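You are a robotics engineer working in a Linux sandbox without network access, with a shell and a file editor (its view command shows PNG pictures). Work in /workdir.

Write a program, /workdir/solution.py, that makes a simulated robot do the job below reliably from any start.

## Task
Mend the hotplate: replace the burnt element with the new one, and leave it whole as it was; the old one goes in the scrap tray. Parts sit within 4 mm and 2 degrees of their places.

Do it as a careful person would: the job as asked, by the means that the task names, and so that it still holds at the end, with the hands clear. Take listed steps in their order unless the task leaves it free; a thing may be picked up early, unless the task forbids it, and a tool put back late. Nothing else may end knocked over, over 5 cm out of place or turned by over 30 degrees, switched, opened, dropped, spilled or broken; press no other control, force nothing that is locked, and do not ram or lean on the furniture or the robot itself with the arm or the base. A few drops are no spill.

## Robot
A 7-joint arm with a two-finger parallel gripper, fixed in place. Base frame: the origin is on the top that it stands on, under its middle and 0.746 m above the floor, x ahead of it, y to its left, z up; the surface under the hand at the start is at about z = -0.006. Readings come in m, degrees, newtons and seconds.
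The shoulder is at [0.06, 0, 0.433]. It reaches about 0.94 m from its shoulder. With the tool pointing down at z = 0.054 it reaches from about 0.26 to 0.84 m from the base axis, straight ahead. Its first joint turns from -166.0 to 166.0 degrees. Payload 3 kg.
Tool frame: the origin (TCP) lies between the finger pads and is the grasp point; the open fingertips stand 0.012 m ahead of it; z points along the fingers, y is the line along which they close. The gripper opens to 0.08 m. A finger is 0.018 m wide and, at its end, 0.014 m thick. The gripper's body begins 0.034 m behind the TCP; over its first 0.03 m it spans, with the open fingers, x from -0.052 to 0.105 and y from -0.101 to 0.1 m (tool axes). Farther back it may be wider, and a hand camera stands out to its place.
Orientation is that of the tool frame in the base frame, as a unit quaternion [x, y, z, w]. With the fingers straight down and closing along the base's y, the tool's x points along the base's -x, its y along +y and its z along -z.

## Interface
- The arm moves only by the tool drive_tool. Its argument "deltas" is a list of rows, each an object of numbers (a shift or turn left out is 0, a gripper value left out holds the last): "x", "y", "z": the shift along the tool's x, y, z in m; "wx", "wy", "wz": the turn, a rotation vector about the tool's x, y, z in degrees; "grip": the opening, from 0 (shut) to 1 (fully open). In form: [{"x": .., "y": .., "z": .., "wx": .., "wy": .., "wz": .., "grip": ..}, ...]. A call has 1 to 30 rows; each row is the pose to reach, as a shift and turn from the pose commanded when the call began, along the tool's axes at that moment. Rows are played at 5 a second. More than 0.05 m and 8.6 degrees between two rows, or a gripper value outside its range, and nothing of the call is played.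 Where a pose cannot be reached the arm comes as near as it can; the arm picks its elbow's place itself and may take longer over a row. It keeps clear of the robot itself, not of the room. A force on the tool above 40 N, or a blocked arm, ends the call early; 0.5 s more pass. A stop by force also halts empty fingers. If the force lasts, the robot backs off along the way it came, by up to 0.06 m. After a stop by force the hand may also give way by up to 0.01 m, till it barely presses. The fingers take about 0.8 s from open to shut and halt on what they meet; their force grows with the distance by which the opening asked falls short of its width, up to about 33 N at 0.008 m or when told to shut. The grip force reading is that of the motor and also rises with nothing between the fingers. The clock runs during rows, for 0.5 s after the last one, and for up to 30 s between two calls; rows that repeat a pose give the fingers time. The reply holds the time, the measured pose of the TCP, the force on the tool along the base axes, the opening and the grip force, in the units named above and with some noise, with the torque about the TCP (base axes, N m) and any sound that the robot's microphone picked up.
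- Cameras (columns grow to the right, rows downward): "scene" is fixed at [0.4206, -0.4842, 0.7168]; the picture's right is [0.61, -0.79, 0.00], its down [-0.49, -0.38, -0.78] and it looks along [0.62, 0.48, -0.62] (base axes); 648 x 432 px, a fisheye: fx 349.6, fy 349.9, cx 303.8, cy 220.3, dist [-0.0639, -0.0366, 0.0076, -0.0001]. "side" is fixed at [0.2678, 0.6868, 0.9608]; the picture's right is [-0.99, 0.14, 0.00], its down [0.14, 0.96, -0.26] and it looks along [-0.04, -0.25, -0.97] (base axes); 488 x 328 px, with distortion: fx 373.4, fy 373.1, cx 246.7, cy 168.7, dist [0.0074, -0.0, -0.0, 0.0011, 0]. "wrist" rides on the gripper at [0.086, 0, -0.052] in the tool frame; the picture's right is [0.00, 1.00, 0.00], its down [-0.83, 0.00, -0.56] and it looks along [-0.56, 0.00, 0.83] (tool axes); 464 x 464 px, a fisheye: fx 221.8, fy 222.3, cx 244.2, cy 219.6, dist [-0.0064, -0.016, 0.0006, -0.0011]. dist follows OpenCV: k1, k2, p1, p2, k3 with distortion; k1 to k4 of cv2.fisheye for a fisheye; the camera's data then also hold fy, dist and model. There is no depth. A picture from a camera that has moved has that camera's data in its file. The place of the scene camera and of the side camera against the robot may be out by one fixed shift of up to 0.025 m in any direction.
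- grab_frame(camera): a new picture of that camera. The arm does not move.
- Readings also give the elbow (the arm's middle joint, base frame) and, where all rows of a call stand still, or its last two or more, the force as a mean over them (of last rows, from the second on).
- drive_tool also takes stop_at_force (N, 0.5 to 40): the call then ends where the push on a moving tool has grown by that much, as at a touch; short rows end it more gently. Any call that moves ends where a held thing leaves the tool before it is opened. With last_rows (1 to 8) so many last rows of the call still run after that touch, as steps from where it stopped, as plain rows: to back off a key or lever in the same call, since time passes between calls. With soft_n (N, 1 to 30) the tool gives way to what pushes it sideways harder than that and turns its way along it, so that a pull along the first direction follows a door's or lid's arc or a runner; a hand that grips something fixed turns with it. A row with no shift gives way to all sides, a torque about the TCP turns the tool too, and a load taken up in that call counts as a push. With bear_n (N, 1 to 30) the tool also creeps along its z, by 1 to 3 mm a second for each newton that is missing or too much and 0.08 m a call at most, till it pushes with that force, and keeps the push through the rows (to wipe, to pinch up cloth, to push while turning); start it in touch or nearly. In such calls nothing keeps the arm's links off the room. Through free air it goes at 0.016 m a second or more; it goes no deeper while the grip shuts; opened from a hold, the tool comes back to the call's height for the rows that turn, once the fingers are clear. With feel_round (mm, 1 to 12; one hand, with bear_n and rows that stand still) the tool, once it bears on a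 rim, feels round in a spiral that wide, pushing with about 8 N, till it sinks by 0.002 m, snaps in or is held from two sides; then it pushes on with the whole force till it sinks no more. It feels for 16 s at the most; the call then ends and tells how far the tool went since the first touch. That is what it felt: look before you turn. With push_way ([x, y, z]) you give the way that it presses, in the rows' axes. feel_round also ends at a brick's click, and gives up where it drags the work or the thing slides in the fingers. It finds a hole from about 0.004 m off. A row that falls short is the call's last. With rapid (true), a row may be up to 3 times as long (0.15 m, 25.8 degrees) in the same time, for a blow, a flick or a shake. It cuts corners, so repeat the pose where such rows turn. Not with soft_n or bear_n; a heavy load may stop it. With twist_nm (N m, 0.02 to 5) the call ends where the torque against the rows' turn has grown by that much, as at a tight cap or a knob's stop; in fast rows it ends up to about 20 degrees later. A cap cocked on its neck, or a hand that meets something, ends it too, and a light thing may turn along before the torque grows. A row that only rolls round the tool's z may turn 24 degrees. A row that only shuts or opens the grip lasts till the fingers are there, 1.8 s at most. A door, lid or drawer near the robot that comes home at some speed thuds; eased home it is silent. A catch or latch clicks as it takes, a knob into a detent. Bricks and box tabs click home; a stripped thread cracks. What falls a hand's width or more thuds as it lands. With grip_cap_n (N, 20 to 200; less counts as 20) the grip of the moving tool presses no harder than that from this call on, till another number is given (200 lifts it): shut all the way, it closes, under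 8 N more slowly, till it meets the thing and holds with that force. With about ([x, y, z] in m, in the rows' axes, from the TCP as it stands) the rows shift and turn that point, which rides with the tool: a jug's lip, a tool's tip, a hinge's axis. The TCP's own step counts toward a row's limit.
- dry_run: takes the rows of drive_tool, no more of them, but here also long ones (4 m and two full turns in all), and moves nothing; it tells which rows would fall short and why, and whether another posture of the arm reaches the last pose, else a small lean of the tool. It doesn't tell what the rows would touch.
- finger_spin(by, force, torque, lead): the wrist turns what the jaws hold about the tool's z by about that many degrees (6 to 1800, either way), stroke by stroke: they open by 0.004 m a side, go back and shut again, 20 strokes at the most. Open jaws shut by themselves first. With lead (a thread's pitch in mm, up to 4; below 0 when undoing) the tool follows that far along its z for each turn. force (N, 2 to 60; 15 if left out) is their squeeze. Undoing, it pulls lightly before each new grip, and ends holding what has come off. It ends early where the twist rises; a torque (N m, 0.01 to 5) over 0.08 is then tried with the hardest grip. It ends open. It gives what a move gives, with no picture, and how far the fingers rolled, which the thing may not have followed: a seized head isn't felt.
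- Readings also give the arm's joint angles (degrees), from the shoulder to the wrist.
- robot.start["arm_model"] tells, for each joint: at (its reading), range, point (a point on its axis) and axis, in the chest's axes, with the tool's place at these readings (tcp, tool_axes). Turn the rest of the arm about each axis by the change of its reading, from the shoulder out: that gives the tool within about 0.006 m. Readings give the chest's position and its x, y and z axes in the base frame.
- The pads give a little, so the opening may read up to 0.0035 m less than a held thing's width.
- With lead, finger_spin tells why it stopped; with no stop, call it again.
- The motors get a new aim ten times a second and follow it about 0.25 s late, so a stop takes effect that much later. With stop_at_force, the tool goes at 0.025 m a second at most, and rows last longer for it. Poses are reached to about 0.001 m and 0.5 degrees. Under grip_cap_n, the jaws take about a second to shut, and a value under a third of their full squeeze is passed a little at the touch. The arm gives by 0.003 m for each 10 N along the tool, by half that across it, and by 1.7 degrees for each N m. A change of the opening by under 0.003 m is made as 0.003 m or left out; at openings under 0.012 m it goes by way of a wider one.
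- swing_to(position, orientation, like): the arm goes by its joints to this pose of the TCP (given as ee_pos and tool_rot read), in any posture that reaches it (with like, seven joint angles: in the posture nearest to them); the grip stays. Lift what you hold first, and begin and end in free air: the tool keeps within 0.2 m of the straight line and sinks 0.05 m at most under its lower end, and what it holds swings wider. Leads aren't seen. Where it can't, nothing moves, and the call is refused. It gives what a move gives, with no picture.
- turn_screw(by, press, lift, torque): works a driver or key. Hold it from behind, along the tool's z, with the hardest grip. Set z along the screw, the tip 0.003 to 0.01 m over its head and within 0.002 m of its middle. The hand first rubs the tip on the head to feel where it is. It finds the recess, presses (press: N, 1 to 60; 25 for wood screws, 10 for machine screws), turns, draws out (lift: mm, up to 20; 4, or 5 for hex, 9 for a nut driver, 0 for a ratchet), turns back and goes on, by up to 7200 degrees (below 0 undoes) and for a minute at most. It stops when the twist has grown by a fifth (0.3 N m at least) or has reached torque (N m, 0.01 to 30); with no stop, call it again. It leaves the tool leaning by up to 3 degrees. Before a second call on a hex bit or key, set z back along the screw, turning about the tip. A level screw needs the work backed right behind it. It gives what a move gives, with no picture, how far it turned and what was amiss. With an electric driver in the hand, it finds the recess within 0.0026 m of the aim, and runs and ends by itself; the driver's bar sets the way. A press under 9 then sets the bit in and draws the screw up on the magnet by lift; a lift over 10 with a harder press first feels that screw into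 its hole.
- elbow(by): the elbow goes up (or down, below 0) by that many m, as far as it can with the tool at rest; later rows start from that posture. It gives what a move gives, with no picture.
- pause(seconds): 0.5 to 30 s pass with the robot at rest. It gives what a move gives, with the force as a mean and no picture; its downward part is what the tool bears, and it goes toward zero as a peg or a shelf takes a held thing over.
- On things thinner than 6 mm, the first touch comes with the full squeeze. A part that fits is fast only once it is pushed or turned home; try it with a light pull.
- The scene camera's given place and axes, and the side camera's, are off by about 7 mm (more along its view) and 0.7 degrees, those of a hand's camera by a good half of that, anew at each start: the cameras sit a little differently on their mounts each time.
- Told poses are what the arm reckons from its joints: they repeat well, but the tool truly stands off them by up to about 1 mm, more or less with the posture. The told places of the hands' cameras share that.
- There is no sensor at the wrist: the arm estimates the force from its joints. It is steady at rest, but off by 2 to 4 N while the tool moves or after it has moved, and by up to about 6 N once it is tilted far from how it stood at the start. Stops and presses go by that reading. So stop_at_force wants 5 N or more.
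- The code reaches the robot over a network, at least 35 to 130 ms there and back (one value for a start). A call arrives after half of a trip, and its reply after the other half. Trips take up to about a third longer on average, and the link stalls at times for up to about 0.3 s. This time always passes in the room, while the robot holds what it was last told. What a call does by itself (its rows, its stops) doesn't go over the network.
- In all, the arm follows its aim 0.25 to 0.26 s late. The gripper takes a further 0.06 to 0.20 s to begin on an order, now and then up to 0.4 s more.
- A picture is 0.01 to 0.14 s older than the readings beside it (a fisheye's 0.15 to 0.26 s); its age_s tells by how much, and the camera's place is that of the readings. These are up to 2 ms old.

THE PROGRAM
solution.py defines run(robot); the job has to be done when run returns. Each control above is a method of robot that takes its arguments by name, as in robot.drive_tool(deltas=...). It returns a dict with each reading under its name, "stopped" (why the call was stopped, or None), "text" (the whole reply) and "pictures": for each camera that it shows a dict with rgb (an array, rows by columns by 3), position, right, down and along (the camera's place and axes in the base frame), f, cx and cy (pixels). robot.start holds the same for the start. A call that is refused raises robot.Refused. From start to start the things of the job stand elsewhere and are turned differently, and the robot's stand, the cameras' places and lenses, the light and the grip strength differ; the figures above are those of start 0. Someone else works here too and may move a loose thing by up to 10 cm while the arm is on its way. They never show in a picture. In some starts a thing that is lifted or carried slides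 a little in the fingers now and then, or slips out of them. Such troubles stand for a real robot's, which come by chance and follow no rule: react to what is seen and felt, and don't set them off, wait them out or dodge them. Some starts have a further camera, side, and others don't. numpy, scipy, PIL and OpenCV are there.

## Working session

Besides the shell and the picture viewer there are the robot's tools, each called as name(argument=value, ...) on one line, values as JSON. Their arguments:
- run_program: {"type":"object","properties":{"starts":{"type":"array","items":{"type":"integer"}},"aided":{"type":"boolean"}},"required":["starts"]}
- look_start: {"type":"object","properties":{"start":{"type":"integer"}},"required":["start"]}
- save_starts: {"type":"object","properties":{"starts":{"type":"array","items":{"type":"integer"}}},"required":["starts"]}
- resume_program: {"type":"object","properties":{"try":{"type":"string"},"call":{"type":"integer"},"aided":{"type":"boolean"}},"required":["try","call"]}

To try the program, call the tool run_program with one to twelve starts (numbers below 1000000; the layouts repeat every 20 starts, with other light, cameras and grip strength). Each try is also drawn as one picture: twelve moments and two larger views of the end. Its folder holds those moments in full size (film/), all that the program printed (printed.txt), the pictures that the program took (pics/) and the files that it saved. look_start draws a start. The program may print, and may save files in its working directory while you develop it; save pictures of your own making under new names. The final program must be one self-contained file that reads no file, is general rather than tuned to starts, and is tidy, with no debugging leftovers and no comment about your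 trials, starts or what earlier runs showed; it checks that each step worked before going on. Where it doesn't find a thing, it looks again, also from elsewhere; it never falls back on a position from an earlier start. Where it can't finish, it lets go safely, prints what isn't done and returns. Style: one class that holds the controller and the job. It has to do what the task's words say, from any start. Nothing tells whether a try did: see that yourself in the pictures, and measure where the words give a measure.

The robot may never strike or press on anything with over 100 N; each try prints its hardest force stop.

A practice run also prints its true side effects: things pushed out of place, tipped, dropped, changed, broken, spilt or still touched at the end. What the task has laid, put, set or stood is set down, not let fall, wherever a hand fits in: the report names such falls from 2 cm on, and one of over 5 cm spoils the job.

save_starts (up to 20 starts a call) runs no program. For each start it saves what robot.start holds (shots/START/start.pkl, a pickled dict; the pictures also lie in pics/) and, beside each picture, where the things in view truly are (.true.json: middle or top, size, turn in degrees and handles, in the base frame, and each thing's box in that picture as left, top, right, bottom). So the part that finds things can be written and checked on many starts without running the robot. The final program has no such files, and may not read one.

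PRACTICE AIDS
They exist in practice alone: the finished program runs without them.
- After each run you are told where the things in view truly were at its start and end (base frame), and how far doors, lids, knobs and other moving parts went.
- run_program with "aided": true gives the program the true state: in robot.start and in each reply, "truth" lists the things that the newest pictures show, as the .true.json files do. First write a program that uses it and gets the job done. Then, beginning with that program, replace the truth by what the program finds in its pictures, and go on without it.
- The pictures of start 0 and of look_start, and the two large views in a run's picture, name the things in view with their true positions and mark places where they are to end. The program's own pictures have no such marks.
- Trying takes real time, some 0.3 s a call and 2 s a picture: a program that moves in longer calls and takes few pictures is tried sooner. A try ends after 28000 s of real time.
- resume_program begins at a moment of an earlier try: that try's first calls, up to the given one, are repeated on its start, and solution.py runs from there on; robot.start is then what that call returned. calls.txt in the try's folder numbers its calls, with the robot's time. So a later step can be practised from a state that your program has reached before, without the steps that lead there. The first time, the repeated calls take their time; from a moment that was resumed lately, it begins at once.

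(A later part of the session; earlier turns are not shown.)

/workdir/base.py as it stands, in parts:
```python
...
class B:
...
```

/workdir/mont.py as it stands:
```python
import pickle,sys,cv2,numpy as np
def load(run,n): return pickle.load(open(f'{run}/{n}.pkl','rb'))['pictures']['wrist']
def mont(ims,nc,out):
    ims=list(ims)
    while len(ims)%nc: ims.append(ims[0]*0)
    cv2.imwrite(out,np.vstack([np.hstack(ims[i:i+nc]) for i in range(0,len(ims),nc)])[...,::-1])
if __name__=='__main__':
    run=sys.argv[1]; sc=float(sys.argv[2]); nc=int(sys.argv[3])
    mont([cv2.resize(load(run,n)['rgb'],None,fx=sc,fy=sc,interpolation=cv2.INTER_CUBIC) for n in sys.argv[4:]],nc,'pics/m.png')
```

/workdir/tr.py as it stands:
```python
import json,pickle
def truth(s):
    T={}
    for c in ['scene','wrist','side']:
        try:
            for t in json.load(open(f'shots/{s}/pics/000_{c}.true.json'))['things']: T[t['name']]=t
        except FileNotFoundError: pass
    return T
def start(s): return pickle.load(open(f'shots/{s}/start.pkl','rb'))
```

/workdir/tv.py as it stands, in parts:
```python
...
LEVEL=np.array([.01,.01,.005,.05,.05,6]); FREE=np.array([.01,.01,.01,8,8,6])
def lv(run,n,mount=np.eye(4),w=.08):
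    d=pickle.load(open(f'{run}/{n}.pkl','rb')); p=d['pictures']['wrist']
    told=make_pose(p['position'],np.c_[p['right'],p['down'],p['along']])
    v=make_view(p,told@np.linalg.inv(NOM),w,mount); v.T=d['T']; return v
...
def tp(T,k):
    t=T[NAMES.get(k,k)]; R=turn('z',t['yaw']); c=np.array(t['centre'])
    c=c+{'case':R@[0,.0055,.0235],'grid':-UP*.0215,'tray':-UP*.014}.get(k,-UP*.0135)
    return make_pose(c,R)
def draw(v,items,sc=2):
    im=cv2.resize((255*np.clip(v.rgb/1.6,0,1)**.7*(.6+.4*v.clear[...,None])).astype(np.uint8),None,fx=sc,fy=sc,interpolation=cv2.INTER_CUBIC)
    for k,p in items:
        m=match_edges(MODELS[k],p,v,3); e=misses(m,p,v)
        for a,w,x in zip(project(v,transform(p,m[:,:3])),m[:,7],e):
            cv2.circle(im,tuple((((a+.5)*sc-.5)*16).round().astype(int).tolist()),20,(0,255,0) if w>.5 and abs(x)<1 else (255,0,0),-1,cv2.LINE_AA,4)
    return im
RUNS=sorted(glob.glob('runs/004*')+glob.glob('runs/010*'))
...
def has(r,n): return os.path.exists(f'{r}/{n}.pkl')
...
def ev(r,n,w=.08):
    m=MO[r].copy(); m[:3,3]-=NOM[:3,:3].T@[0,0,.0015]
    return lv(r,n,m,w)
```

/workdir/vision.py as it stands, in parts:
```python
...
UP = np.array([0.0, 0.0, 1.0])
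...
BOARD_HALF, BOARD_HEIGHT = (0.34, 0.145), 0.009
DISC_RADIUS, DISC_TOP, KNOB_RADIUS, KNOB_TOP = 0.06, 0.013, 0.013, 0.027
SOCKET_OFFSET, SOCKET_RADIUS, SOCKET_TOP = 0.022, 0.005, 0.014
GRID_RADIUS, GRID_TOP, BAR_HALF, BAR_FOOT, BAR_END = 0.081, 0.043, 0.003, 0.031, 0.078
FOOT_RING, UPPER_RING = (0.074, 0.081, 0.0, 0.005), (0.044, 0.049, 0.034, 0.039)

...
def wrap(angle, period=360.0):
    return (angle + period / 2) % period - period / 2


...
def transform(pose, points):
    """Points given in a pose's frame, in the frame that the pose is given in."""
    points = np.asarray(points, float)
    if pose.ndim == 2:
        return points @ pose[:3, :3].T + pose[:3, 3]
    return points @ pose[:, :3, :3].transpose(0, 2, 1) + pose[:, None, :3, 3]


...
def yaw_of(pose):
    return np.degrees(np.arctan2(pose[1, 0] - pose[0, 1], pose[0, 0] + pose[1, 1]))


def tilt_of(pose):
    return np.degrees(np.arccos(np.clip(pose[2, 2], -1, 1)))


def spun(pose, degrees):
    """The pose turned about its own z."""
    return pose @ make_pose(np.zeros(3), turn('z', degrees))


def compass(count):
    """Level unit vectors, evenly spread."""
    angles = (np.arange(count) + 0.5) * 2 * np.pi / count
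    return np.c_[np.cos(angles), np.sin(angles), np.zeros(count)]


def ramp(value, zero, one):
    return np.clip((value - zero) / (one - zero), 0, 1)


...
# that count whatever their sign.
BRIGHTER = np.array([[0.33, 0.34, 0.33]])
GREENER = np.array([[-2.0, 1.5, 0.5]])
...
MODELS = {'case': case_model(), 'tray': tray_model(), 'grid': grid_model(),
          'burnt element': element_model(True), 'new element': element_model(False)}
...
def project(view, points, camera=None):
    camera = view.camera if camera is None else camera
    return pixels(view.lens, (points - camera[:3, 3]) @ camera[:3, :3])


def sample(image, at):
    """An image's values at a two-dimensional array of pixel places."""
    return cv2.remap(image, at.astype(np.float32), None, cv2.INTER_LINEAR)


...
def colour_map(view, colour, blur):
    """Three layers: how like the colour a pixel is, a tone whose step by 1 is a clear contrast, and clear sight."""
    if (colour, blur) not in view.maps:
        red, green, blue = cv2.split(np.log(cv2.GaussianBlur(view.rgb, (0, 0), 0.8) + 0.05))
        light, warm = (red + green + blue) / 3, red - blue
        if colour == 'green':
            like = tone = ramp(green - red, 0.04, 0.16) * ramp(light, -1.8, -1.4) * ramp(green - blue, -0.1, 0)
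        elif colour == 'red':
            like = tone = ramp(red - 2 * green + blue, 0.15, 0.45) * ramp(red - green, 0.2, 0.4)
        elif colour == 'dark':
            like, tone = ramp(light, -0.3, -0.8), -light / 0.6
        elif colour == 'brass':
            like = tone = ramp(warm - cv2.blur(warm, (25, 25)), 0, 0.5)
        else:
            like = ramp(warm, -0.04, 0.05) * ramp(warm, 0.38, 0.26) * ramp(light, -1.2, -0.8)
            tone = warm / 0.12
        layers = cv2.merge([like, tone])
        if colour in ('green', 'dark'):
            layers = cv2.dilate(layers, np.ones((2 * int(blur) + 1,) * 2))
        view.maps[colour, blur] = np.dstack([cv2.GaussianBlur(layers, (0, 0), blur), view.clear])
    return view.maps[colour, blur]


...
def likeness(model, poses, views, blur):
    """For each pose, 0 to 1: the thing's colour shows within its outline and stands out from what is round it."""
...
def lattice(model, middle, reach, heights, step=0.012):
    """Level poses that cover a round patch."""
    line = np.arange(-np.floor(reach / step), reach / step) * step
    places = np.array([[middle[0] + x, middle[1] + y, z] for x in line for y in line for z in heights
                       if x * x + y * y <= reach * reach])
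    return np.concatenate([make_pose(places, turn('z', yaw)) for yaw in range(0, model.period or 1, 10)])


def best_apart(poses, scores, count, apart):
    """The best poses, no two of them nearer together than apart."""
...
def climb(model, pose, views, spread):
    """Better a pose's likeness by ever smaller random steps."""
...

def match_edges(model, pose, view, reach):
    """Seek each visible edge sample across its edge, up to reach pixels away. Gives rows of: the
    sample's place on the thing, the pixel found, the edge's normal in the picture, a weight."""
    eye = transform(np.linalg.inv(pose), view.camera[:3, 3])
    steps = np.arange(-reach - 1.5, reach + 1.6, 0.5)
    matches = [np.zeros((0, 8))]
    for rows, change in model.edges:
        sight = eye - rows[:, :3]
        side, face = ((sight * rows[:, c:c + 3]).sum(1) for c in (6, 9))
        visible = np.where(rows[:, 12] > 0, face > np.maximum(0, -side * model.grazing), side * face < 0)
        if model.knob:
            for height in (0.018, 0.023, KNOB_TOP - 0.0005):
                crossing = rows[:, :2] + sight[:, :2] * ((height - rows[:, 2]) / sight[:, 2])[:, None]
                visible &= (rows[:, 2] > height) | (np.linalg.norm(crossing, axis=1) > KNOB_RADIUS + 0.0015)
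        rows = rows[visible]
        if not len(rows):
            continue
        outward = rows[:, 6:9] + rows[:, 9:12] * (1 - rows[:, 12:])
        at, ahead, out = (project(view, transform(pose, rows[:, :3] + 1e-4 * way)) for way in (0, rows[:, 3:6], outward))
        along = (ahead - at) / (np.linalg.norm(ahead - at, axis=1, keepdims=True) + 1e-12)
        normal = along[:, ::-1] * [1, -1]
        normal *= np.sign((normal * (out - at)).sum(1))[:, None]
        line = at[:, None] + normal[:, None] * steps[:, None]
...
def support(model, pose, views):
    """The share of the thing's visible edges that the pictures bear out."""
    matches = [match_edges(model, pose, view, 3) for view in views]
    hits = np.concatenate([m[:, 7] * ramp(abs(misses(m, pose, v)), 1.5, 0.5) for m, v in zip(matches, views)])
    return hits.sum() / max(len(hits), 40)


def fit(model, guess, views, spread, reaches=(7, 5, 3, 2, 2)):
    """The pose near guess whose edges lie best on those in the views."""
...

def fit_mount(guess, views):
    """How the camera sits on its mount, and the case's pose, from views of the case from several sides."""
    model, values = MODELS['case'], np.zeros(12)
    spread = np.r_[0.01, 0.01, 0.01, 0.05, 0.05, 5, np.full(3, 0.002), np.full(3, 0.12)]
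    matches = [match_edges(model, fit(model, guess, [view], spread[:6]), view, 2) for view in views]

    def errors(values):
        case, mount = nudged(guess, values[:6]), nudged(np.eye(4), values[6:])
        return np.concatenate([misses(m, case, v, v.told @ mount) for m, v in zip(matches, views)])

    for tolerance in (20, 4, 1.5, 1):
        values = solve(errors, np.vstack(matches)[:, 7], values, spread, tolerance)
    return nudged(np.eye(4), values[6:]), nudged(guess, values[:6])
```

```bash
cd /workdir && python - <<'E'
from tv import *
from tr import *
for n in 'c0 c4 g0 g1 g2 g3 g4 t0 b0 b2 w0 n4 p3'.split():
    T=lv('runs/010_start37',n).T; print(n,T['hotplate case']['centre'],T['hotplate case']['yaw'],T['pan grid']['centre'])
s=start(0); print({k:(v if k not in('pictures',) else list(v)) for k,v in s.items()})
for i in range(20):
    T=truth(i); s=start(i); print(i,s['ee_pos'],T['hotplate case']['centre'],T['hotplate case']['yaw'], [k for k in T if k not in ('hotplate case','pan grid','burnt element','new element','scrap tray','hotplate scrap','hotplate leaflet')])
E
```

```text
c0 [0.433, -0.237, 0.041] 174.0 [0.432, -0.243, 0.086]
c4 [0.433, -0.237, 0.041] 174.0 [0.432, -0.243, 0.086]
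g0 [0.433, -0.237, 0.041] 174.0 [0.432, -0.243, 0.086]
g1 [0.433, -0.237, 0.041] 174.0 [0.432, -0.242, 0.086]
g2 [0.433, -0.237, 0.041] 174.0 [0.432, -0.242, 0.111]
g3 [0.433, -0.233, 0.041] 174.0 [0.46, 0.021, 0.029]
g4 [0.433, -0.233, 0.041] 174.0 [0.46, 0.021, 0.019]
t0 [0.433, -0.233, 0.041] 174.0 [0.46, 0.021, 0.019]
b0 [0.433, -0.233, 0.041] 174.0 [0.46, 0.021, 0.019]
b2 [0.433, -0.234, 0.041] 174.0 [0.46, 0.021, 0.019]
w0 [0.433, -0.234, 0.041] 174.0 [0.46, 0.021, 0.019]
n4 [0.433, -0.234, 0.041] 174.0 [0.46, 0.021, 0.019]Traceback (most recent call last):
  File "<stdin>", line 4, in <module>
  File "/workdir/tv.py", line 7, in lv
    d=pickle.load(open(f'{run}/{n}.pkl','rb')); p=d['pictures']['wrist']
                  ~~~~^^^^^^^^^^^^^^^^^^^^^^^
FileNotFoundError: [Errno 2] No such file or directory: 'runs/010_start37/p3.pkl'
```

```bash
cd /workdir && python - <<'E'
from tv import *
from tr import *
s=start(0); print({k:(v if k not in('pictures',) else list(v)) for k,v in s.items() if k!='text'})
for i in range(20):
    T=truth(i); s=start(i); c=T['hotplate case']['centre']; print(i,s['ee_pos'],s['tool_rot'],c,T['hotplate case']['yaw'],'az',round(np.degrees(np.arctan2(c[1],c[0]-.06))),'r',round(np.hypot(c[1],c[0]-.06),2), [k for k in T if k not in ('hotplate case','pan grid','burnt element','new element','scrap tray','hotplate scrap','hotplate leaflet')])
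E
```

```text
{'stopped': None, 't': 0.0, 'ee_pos': [0.1778, 0.3702, 0.2808], 'tool_rot': [0.0, 1.0, 0.0, 0.0], 'contact_force': [0.0, 0.0, 0.0], 'ft_torque': [0.0, 0.0, 0.0], 'width': 0.0801, 'grasp_force': 0.1, 'joint angles': [71.9, -11.7, 0.5, 157.6, 0.2, 34.2, 72.2], 'elbow': [0.064, 0.016, 0.7591], 'chest position': [-0.0, -0.0, 0.4329], 'chest axes': [[1.0, 0.0002, 0.0], [-0.0002, 1.0, 0.0], [0.0, 0.0, 1.0]], 'pictures': ['scene', 'wrist', 'side'], 'arm_model': {'at': [71.86, -11.73, 0.5, 157.56, 0.17, 34.17, 72.19], 'range': [[-164.0, 164.0], [-99.0, 99.0], [-164.0, 164.0], [6.0, 174.0], [-164.0, 164.0], [-33.0, 179.0], [-209.0, 119.0]], 'point': [[0.06, 0.0, 0.0], [0.06, 0.0, 0.0], [0.04, -0.0611, 0.3094], [0.0645, 0.0159, 0.3262], [0.151, 0.2864, 0.0548], [0.151, 0.2864, 0.0548], [0.1779, 0.3702, -0.0521]], 'axis': [[0.0, 0.0, 1.0], [-0.9503, 0.3114, 0.0], [-0.0633, -0.1932, 0.9791], [-0.9529, 0.3032, -0.0018], [0.1717, 0.5348, -0.8274], [-0.9522, 0.3055, -0.0001], [0.0002, 0.0001, -1.0]], 'slides': [False, False, False, False, False, False, False], 'tcp': [0.1779, 0.3702, -0.1521], 'tool_axes': [[-1.0, -0.0004, -0.0002], [-0.0004, 1.0, 0.0001], [0.0002, 0.0001, -1.0]]}}
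0 [0.1778, 0.3702, 0.2808] [0.0, 1.0, 0.0, 0.0] [0.298, 0.447, 0.038] -95.0 az 62 r 0.51 ['brown board']
1 [0.3257, -0.3294, 0.3739] [0.0, 1.0, 0.0, 0.0] [0.316, -0.341, 0.036] 168.0 az -53 r 0.43 ['brown board']
2 [0.4643, 0.1358, 0.3225] [0.0, 1.0, 0.0, 0.0] [0.383, 0.326, 0.042] 5.0 az 45 r 0.46 ['brown board']
3 [0.461, 0.0962, 0.3094] [0.0, 1.0, 0.0, 0.0] [0.515, 0.121, 0.036] -137.0 az 15 r 0.47 ['brown board']Traceback (most recent call last):
  File "<stdin>", line 5, in <module>
KeyError: 'hotplate case'
```

```bash
cd /workdir && python - <<'E'
from tv import *
from tr import *
for i in range(20):
    T=truth(i); s=start(i); g=T.get('pan grid') or T.get('burnt element') or T.get('hotplate case')
    if not g: print(i,list(T)); continue
    c=g['centre']; print(i,s['ee_pos'],c,g['yaw'],'az',round(np.degrees(np.arctan2(c[1],c[0]-.06))),'r',round(np.hypot(c[1],c[0]-.06),2), [(k[:5],round(np.hypot(T[k]['centre'][0]-.06,T[k]['centre'][1]),2)) for k in ('new element','scrap tray') if k in T],[k for k in T if k not in ('hotplate case','pan grid','burnt element','new element','scrap tray','hotplate scrap','hotplate leaflet','brown board')])
from mont import mont
mont([cv2.resize(start(i)['pictures']['wrist']['rgb'],(380,380),interpolation=cv2.INTER_AREA) for i in range(20)],5,'pics/m.png')
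E
```

```text
0 [0.1778, 0.3702, 0.2808] [0.303, 0.447, 0.083] -95.0 az 61 r 0.51 [('new e', np.float64(0.33)), ('scrap', np.float64(0.73))] []
1 [0.3257, -0.3294, 0.3739] [0.315, -0.347, 0.081] 168.0 az -54 r 0.43 [('new e', np.float64(0.35)), ('scrap', np.float64(0.62))] []
2 [0.4643, 0.1358, 0.3225] [0.382, 0.332, 0.087] 5.0 az 46 r 0.46 [('new e', np.float64(0.66))] []
3 [0.461, 0.0962, 0.3094] [0.519, 0.117, 0.081] -137.0 az 14 r 0.47 [('new e', np.float64(0.31)), ('scrap', np.float64(0.69))] []
4 [0.4197, -0.2436, 0.3575] [0.547, 0.102, 0.079] -137.0 az 12 r 0.5 [('new e', np.float64(0.36))] ['seamer head']
5 [0.4254, -0.2336, 0.3602] [0.383, -0.364, 0.086] 166.0 az -48 r 0.49 [('new e', np.float64(0.29)), ('scrap', np.float64(0.69))] []
6 [0.5209, -0.147, 0.2772] [0.501, 0.083, 0.088] -140.0 az 11 r 0.45 [('new e', np.float64(0.3))] ['gherkin', 'open gherkin jar']
7 [0.4778, -0.0842, 0.3348] [0.453, 0.167, 0.087] -174.0 az 23 r 0.43 [('new e', np.float64(0.32))] ['gherkin', 'open gherkin jar', 'tin lid']
8 [0.049, 0.5314, 0.372] [0.243, 0.457, 0.085] -88.0 az 68 r 0.49 [('new e', np.float64(0.35)), ('scrap', np.float64(0.71))] []
9 [0.2566, 0.4758, 0.3251] [0.443, 0.25, 0.084] 6.0 az 33 r 0.46 [('new e', np.float64(0.75)), ('scrap', np.float64(0.26))] ['gherkin', 'open gherkin jar', 'tin lid']
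10 [0.4522, 0.3302, 0.307] [0.504, 0.14, 0.08] 169.0 az 18 r 0.47 [('new e', np.float64(0.36))] []
11 [0.3228, 0.4088, 0.3783] [0.533, 0.132, 0.085] -136.0 az 16 r 0.49 [('new e', np.float64(0.28))] []
12 [0.2581, 0.4586, 0.3107] [0.479, 0.192, 0.088] -129.0 az 25 r 0.46 [('new e', np.float64(0.28))] []
13 [-0.0317, 0.4092, 0.3257] [0.208, 0.435, 0.083] -121.0 az 71 r 0.46 [('new e', np.float64(0.32))] []
14 [0.4626, -0.1455, 0.3532] [0.536, 0.176, 0.08] -13.0 az 20 r 0.51 [('new e', np.float64(0.71))] []
15 [0.4183, -0.3555, 0.3014] [0.358, -0.012, 0.084] -129.0 az -2 r 0.3 [('new e', np.float64(0.31))] ['seamer head', 'gherkin', 'seaming roller', 'open gherkin jar']
16 [0.2843, 0.4045, 0.3394] [0.479, 0.16, 0.086] -130.0 az 21 r 0.45 [('new e', np.float64(0.32))] []
17 [0.4228, -0.2375, 0.3472] [0.477, 0.134, 0.08] -141.0 az 18 r 0.44 [('new e', np.float64(0.27))] ['seamer head', 'seaming roller', 'jar seamer crank']
18 [0.5033, 0.2457, 0.2787] [0.499, 0.119, 0.085] -137.0 az 15 r 0.45 [('new e', np.float64(0.3)), ('scrap', np.float64(0.67))] []
19 [0.3066, 0.3322, 0.3564] [0.447, 0.157, 0.086] -122.0 az 22 r 0.42 [('new e', np.float64(0.22)), ('scrap', np.float64(0.62))] []
```

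View /workdir/pics/m.png

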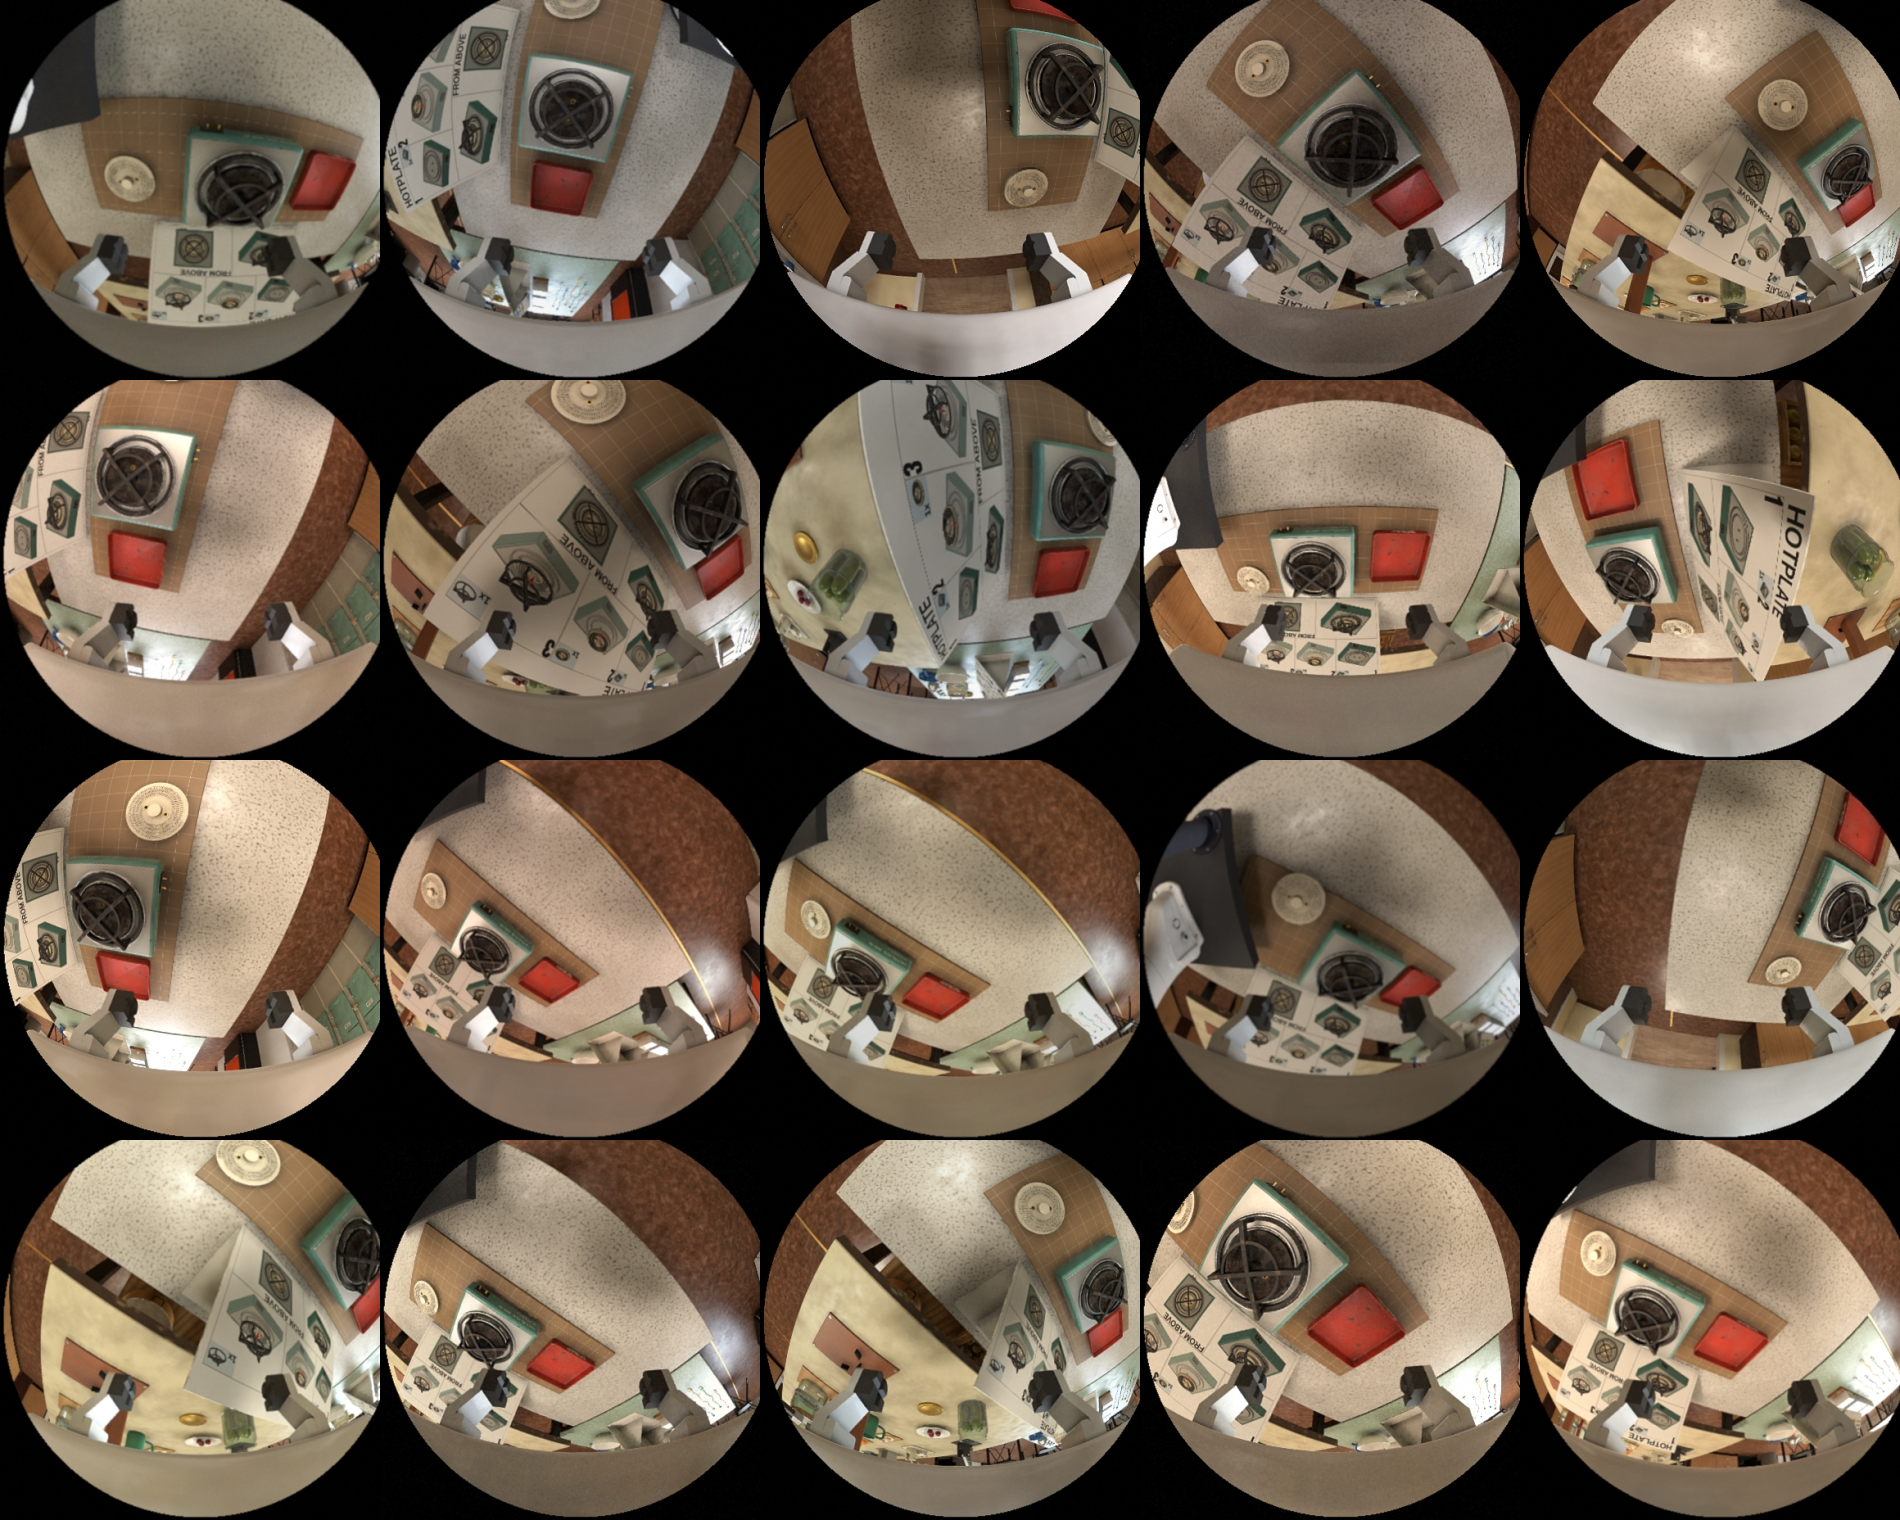

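```bash
cd /workdir && python - <<'E'
s=open('/workdir/vision.py').read()
s=s.replace("0.081, 0.043, 0.003, 0.031, 0.078","0.081, 0.042, 0.0035, 0.031, 0.0785")
s=s.replace("(0.074, 0.081, 0.0, 0.005), (0.044, 0.049, 0.034, 0.039)","(0.074, 0.0805, 0.0, 0.007), (0.044, 0.0488, 0.034, 0.04)")
s=s.replace("0.06, 0.013, 0.013, 0.027","0.0597, 0.0118, 0.0127, 0.0262").replace("0.022, 0.005, 0.014","0.02, 0.0048, 0.012")
s=s.replace("BRIGHTER = np.array([[0.33, 0.34, 0.33]])","BRIGHTER = np.array([[1.0, 0.0, 0.0]])")
s=s.replace("like, tone = ramp(light, -0.3, -0.8), -light / 0.6","like, tone = ramp(red, -0.3, -0.8), -red / 0.6")
s=s.replace('''def match_edges(model''','''def past_knob(points, eye):
    """Which points of an element are not hidden by its knob from an eye, all in the element's frame."""
    sight, visible = eye - points, np.ones(points.shape[:-1], bool)
    for height in (0.018, 0.022, KNOB_TOP - 0.0005):
        crossing = points[..., :2] + sight[..., :2] * (height - points[..., 2:]) / sight[..., 2:]
        visible &= (points[..., 2] > height) | (np.linalg.norm(crossing, axis=-1) > KNOB_RADIUS + 0.0015)
    return visible


def match_edges(model''')
i=s.index("            for height in (0.018, 0.023"); j=s.index("        rows = rows[visible]")
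s=s[:i]+"            visible &= past_knob(rows[:, :3], eye)\n"+s[j:]
s=s.replace('''def fit_mount(''','''def turned_to_sockets(pose, views):
    """An element's pose, turned so that its x runs through the brass sockets."""
    ways = compass(180)
    rings = ways[:, None] * SOCKET_OFFSET + compass(12) * (SOCKET_RADIUS - 0.001) + UP * SOCKET_TOP
    brass = 0.0
    for view in views:
        layers = sample(colour_map(view, 'brass', 0.9), project(view, transform(pose, rings)))
        eye = transform(np.linalg.inv(pose), view.camera[:3, 3])
        brass += (layers[..., 0] * layers[..., 2] * past_knob(rings, eye)).mean(1)
    x, y, _ = ways[(brass[:90] + brass[90:]).argmax()]
    return spun(pose, wrap(np.degrees(np.arctan2(y, x)), 180))


def best_fit(kind, guesses, views, spread):
    """The best pose that the guesses lead to, and how sure it is, from 0 to 1."""
    model, best = MODELS[kind], (None, 0.0)
    for guess in guesses:
        pose = fit(model, guess, views, spread)
        if kind == 'new element':
            pose = fit(model, turned_to_sockets(pose, views), views, spread, (3, 2, 2))
        sure = support(model, pose, views) * ramp(likeness(model, pose[None], views, 0.9)[0], 0.05, 0.3)
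        best = max(best, (pose, sure), key=lambda found: found[1])
    return best


def find(kind, views, middle, reach, heights, spread):
    """Seek a thing in a round patch; gives its pose and how sure that is."""
    model = MODELS[kind]
    poses = lattice(model, middle, reach, heights)
    guesses = best_apart(poses, likeness(model, poses, views, 3), 4, 0.015)
    return best_fit(kind, [climb(model, guess, views, spread) for guess in guesses], views, spread)


def fit_mount(''')
open('/workdir/vision.py','w').write(s)
E
cat > t5.py <<'E'
from tv import *
import sys
G=[r for r in RUNS if r.split('_')[-1] not in('start2','start7','start10')]
def test(k,names,reach=.15,sp=LEVEL,show=False):
    A=[];t0=time.time()
    for r in G:
        if not all(has(r,n) for n in names): continue
        vs=[ev(r,n) for n in names]; t=tp(vs[-1].T,k); m=MODELS[k]
        p,s=find(k,vs,t[:3,3]+[.031,.017,0],reach,[t[2,3]+.002],sp)
        if p is None: print('  none',r); continue
        e=(p-t)[:3,3]*1e3; y=wrap(yaw_of(p)-yaw_of(t),m.period or 180) if k[0]!='b' else 0
        A.append(np.r_[e,y,tilt_of(p),s,likeness(m,p[None],vs,.9)])
        if abs(e).max()>4 or abs(y)>4: print('   bad',r,A[-1])
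    A=np.array(A); print(k,names,'mean',A.mean(0),'sd',A.std(0)[:4],'min',A.min(0)[5:],'t',round((time.time()-t0)/len(A),2),flush=True)
if __name__=='__main__':
  for k,L in [('case','c0 g0 b0 o n6'),('tray','c0 t0 t1 o'),('grid','g0 g4 p0 p1 p3'),('new element','c0 n0 n1 n6'),('burnt element','b0 t1')]:
    for n in L.split(): test(k,[n])
E
python t5.py
```

```text
case ['c0'] mean [-0.26 -0.09  0.74 -0.23  0.03  0.91  0.56] sd [0.79 0.87 1.19 0.42] min [0.46 0.39] t 0.1
   bad runs/010_start30 [-38.1    7.23   0.32   0.4    0.03   0.64   0.39]
case ['g0'] mean [-2.06  0.56 -0.08 -0.1   0.04  0.96  0.53] sd [8.51 1.67 0.79 0.43] min [0.64 0.39] t 0.1
case ['b0'] mean [-0.08  0.47  0.48 -0.16  0.04  0.99  0.5 ] sd [0.79 0.63 1.29 0.36] min [0.96 0.37] t 0.1
case ['o'] mean [-0.21 -0.08 -0.08 -0.16  0.04  0.93  0.57] sd [0.83 0.52 0.72 0.34] min [0.85 0.46] t 0.1
   bad runs/004_start14 [-0.71  3.61  8.77 -0.59  0.01  0.94  0.45]
   bad runs/010_start22 [-1.83  3.43  7.44  0.72  0.04  0.96  0.45]
   bad runs/010_start30 [17.39 -4.82  5.37  0.39  0.05  0.53  0.31]
case ['n6'] mean [ 0.88  0.18  1.81 -0.14  0.03  0.94  0.46] sd [4.34 1.88 2.98 0.37] min [0.53 0.31] t 0.1
   bad runs/004_start0 [ 0.69  4.27  0.73 -0.59  0.05  0.88  0.9 ]
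   bad runs/004_start1 [ 4.16 -1.46  0.6  -0.63  0.02  0.93  0.9 ]
   bad runs/010_start26 [ 4.17  3.51 -0.36 -0.01  0.04  0.94  0.9 ]
   bad runs/010_start28 [-2.2   5.72 -3.1  -0.55  0.03  0.96  0.87]
   bad runs/010_start30 [ 4.68 -0.02 -0.65  0.44  0.03  0.85  0.91]
   bad runs/010_start39 [ 4.92  1.62 -1.5  -0.5   0.03  0.98  0.89]
tray ['c0'] mean [ 1.85  1.62 -0.93 -0.24  0.03  0.88  0.89] sd [1.98 1.83 1.35 0.43] min [0.57 0.79] t 0.09
   bad runs/010_start25 [ 7.54 -1.26 -0.12 -0.36  0.01  0.69  0.91]
   bad runs/010_start26 [5.7  5.76 0.99 0.01 0.06 0.66 0.91]
   bad runs/010_start36 [ 4.4   5.78 -0.68 -0.39  0.03  0.68  0.91]
   bad runs/010_start39 [ 4.    5.85 -0.37 -0.31  0.09  0.71  0.91]
tray ['t0'] mean [ 1.09  1.19  0.15 -0.2   0.04  0.88  0.91] sd [2.55 2.17 0.92 0.36] min [0.66 0.9 ] t 0.1
tray ['t1'] mean [ 0.1   0.51  0.18 -0.16  0.03  0.95  0.91] sd [0.84 0.64 0.89 0.35] min [0.77 0.9 ] t 0.1
   bad runs/004_start13 [-5.16 -6.51 -2.48  0.23  0.04  0.89  0.87]
   bad runs/004_start3 [-3.   -4.11  1.5  -0.5   0.02  0.91  0.86]
   bad runs/004_start9 [ 5.36  2.85  2.36 -0.61  0.05  0.96  0.86]
   bad runs/010_start22 [10.53  0.19  0.67  0.38  0.01  0.89  0.82]
   bad runs/010_start27 [-12.53  -1.08   0.09  -0.37   0.05   0.85   0.83]
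   bad runs/010_start28 [ -2.74 -10.43  -0.41  -0.64   0.01   0.81   0.85]
   bad runs/010_start31 [-4.19 -3.2   1.83  0.27  0.02  0.91  0.84]
   bad runs/010_start37 [-5.33 -0.12  1.01 -0.03  0.02  0.89  0.86]
   bad runs/010_start39 [-0.68 -5.74  1.05 -0.17  0.05  0.92  0.86]
tray ['o'] mean [-1.66 -1.89  0.37 -0.16  0.03  0.92  0.86] sd [4.55 3.27 1.15 0.36] min [0.81 0.82] t 0.09
   bad runs/004_start0 [  0.86   1.74 -11.1   -0.12   0.06   0.39   0.62]
   bad runs/004_start1 [ 2.   -0.17 -4.24  3.03  0.01  0.31  0.57]
   bad runs/004_start13 [-1.44 -4.9  -4.2   0.21  0.03  0.31  0.5 ]
   bad runs/004_start14 [ 0.01  1.36  0.31 11.12  0.03  0.35  0.57]
   bad runs/004_start15 [ 1.39  2.04 -6.72  3.61  0.06  0.32  0.57]
   bad runs/004_start9 [-3.04 -4.88  1.29 -0.32  0.02  0.39  0.56]
   bad runs/010_start14 [  0.88   1.81   0.97 -15.38   0.05   0.35   0.58]
   bad runs/010_start22 [  0.11   0.97   0.89 -11.02   0.03   0.39   0.6 ]
   bad runs/010_start24 [ -0.36   2.69 -11.01  -0.34   0.02   0.35   0.61]
   bad runs/010_start25 [  0.86  -0.23 -12.3   -0.25   0.01   0.43   0.6 ]
   bad runs/010_start26 [ 1.42  1.51  1.74 10.71  0.03  0.34  0.63]
   bad runs/010_start27 [ -0.2    2.24   0.35 -13.38   0.01   0.32   0.52]
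   bad runs/010_start28 [-1.21  0.94  0.3  -8.67  0.02  0.33  0.58]
   bad runs/010_start30 [-0.11 -3.42 -4.84  0.52  0.03  0.35  0.5 ]
   bad runs/010_start31 [  1.11   1.06 -11.53  -0.03   0.05   0.37   0.61]
   bad runs/010_start36 [-1.9   2.48 -4.47 -1.92  0.04  0.32  0.6 ]
   bad runs/010_start39 [ -0.02   1.74   1.43 -11.38   0.03   0.34   0.64]
grid ['g0'] mean [ 0.14  0.44 -3.26 -1.78  0.03  0.36  0.57] sd [1.27 2.25 4.93 7.06] min [0.31 0.48] t 0.15
   bad runs/004_start15 [ 6.6  79.14  3.71  7.93  0.03  0.3   0.43]
grid ['g4'] mean [0.78 5.26 0.44 0.45 0.03 0.75 0.63] sd [ 1.57 17.93  1.08  1.83] min [0.3  0.43] t 0.16
grid ['p0'] mean [ 0.57  0.62  0.14 -0.05  0.03  0.8   0.63] sd [0.63 0.87 0.65 0.24] min [0.77 0.58] t 0.16
grid ['p1'] mean [ 0.62  0.76  0.23 -0.05  0.03  0.73  0.65] sd [0.73 0.78 0.78 0.23] min [0.72 0.61] t 0.16
   bad runs/004_start0 [ 5.15 53.88 -1.32 -2.69  0.02  0.21  0.35]
   bad runs/004_start15 [-0.43  4.4  -3.28 -1.52  0.01  0.31  0.66]
   bad runs/004_start9 [-2.92  0.21  4.5   1.37  0.05  0.35  0.59]
grid ['p3'] mean [ 0.65  4.96  0.24 -0.26  0.03  0.56  0.6 ] sd [ 1.72 13.61  1.63  0.9 ] min [0.21 0.35] t 0.15
   bad runs/004_start0 [-0.62  2.87 -3.4   4.74  0.04  0.8   0.73]
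   bad runs/004_start1 [ 89.5  -47.8    0.8   64.98   0.03   0.26   0.29]
   bad runs/004_start15 [180.9   -4.15   6.46  82.38   0.03   0.33   0.42]
   bad runs/004_start3 [ -0.37   2.77  -0.65 -86.24   0.02   0.7    0.53]
   bad runs/004_start9 [-1.   -4.23  0.84  0.06  0.    0.95  0.67]
   bad runs/010_start24 [  0.64   0.77  -5.97 -86.62   0.04   0.57   0.4 ]
   bad runs/010_start25 [124.3  -20.32   6.28 -54.34   0.04   0.33   0.27]
   bad runs/010_start26 [159.25 -44.72   3.65 -89.63   0.03   0.37   0.49]
   bad runs/010_start27 [2.98 1.06 4.32 0.51 0.01 0.95 0.64]
   bad runs/010_start28 [-1.72  2.39 -2.15  4.66  0.02  0.85  0.73]
   bad runs/010_start31 [ 94.93  52.94  -1.68 -47.     0.02   0.27   0.27]
   bad runs/010_start36 [  0.23   0.47  -4.01 -39.33   0.02   0.53   0.33]
   bad runs/010_start37 [  0.53  -1.32  -6.01 -54.7    0.03   0.47   0.33]
   bad runs/010_start39 [ 0.42  2.44  0.73 -4.85  0.02  0.9   0.81]
new element ['c0'] mean [ 34.43  -2.64   0.27 -15.93   0.03   0.68   0.59] sd [59.85 19.81  3.57 45.27] min [0.26 0.27] t 0.12
   bad runs/004_start9 [ 0.45 -0.39  0.47  5.08  0.02  0.91  0.75]
new element ['n0'] mean [ 0.62  0.41 -0.02  0.31  0.03  0.93  0.86] sd [0.58 0.85 0.73 1.72] min [0.83 0.75] t 0.13
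new element ['n1'] mean [ 0.64  0.46 -0.19  0.19  0.05  0.92  0.81] sd [0.64 0.85 0.82 0.63] min [0.82 0.65] t 0.12
   bad runs/004_start0 [ 0.1  -1.9  -4.36  2.37  0.05  0.45  0.6 ]
   bad runs/004_start1 [11.46 -3.78 -9.86  9.32  0.04  0.44  0.42]
   bad runs/004_start13 [ 95.2  105.97  -1.88  -6.     0.07   0.59   0.35]
   bad runs/010_start24 [-11.07  -3.52   9.88  36.9    0.05   0.41   0.55]
   bad runs/010_start27 [-3.18  1.46  5.62  3.44  0.01  0.7   0.44]
   bad runs/010_start37 [129.39 -67.93  -7.21 -64.04   0.02   0.6    0.48]
new element ['n6'] mean [13.85  2.02 -0.53 -1.27  0.04  0.74  0.56] sd [37.92 31.44  4.34 18.67] min [0.41 0.35] t 0.13
   bad runs/004_start13 [ 1.56 -4.43  1.33  0.    0.04  0.67  0.83]
   bad runs/010_start22 [3.96 4.15 3.68 0.   0.02 0.64 0.77]
   bad runs/010_start25 [2.95 3.42 6.63 0.   0.02 0.29 0.77]
   bad runs/010_start39 [10.19 27.98 -8.79  0.    0.06  0.37  0.65]
burnt element ['b0'] mean [-0.11  0.59  1.54  0.    0.03  0.76  0.76] sd [3.23 7.   2.86 0.  ] min [0.29 0.65] t 0.09
   bad runs/004_start0 [-1.99  0.82  4.5   0.    0.05  0.51  0.61]
   bad runs/010_start36 [-3.86 -0.57  4.47  0.    0.04  0.49  0.69]
burnt element ['t1'] mean [-0.3   0.72  1.2   0.    0.03  0.68  0.68] sd [1.41 0.81 1.63 0.  ] min [0.49 0.58] t 0.09
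```

```bash
cd /workdir && cat > t3.py <<'E'
from tv import *; from mont import mont; from cam import gam
A=[];B=[];C=[]
for r,n in [('runs/004_start13','n6'),('runs/010_start24','n6'),('runs/010_start37','n6'),('runs/010_start27','n0'),('runs/010_start26','o')]:
    v=ev(r,n); A.append(draw(v,[],1))
    g=np.log(v.rgb.mean(2)+.05); b=cv2.morphologyEx(g,cv2.MORPH_BLACKHAT,np.ones((5,5)))
    b=np.sqrt(np.abs(cv2.cornerMinEigenVal(g,5)))
    B.append(np.dstack([np.clip(b*255/.08,0,255).astype(np.uint8)]*3))
    C.append(np.dstack([(colour_map(v,'cream',.9)[...,0]*255).astype(np.uint8)]*3))
mont([i[20:400,50:430] for i in A+B+C],5,'pics/m.png')
E
python t3.py
```

```text
(no output)
```

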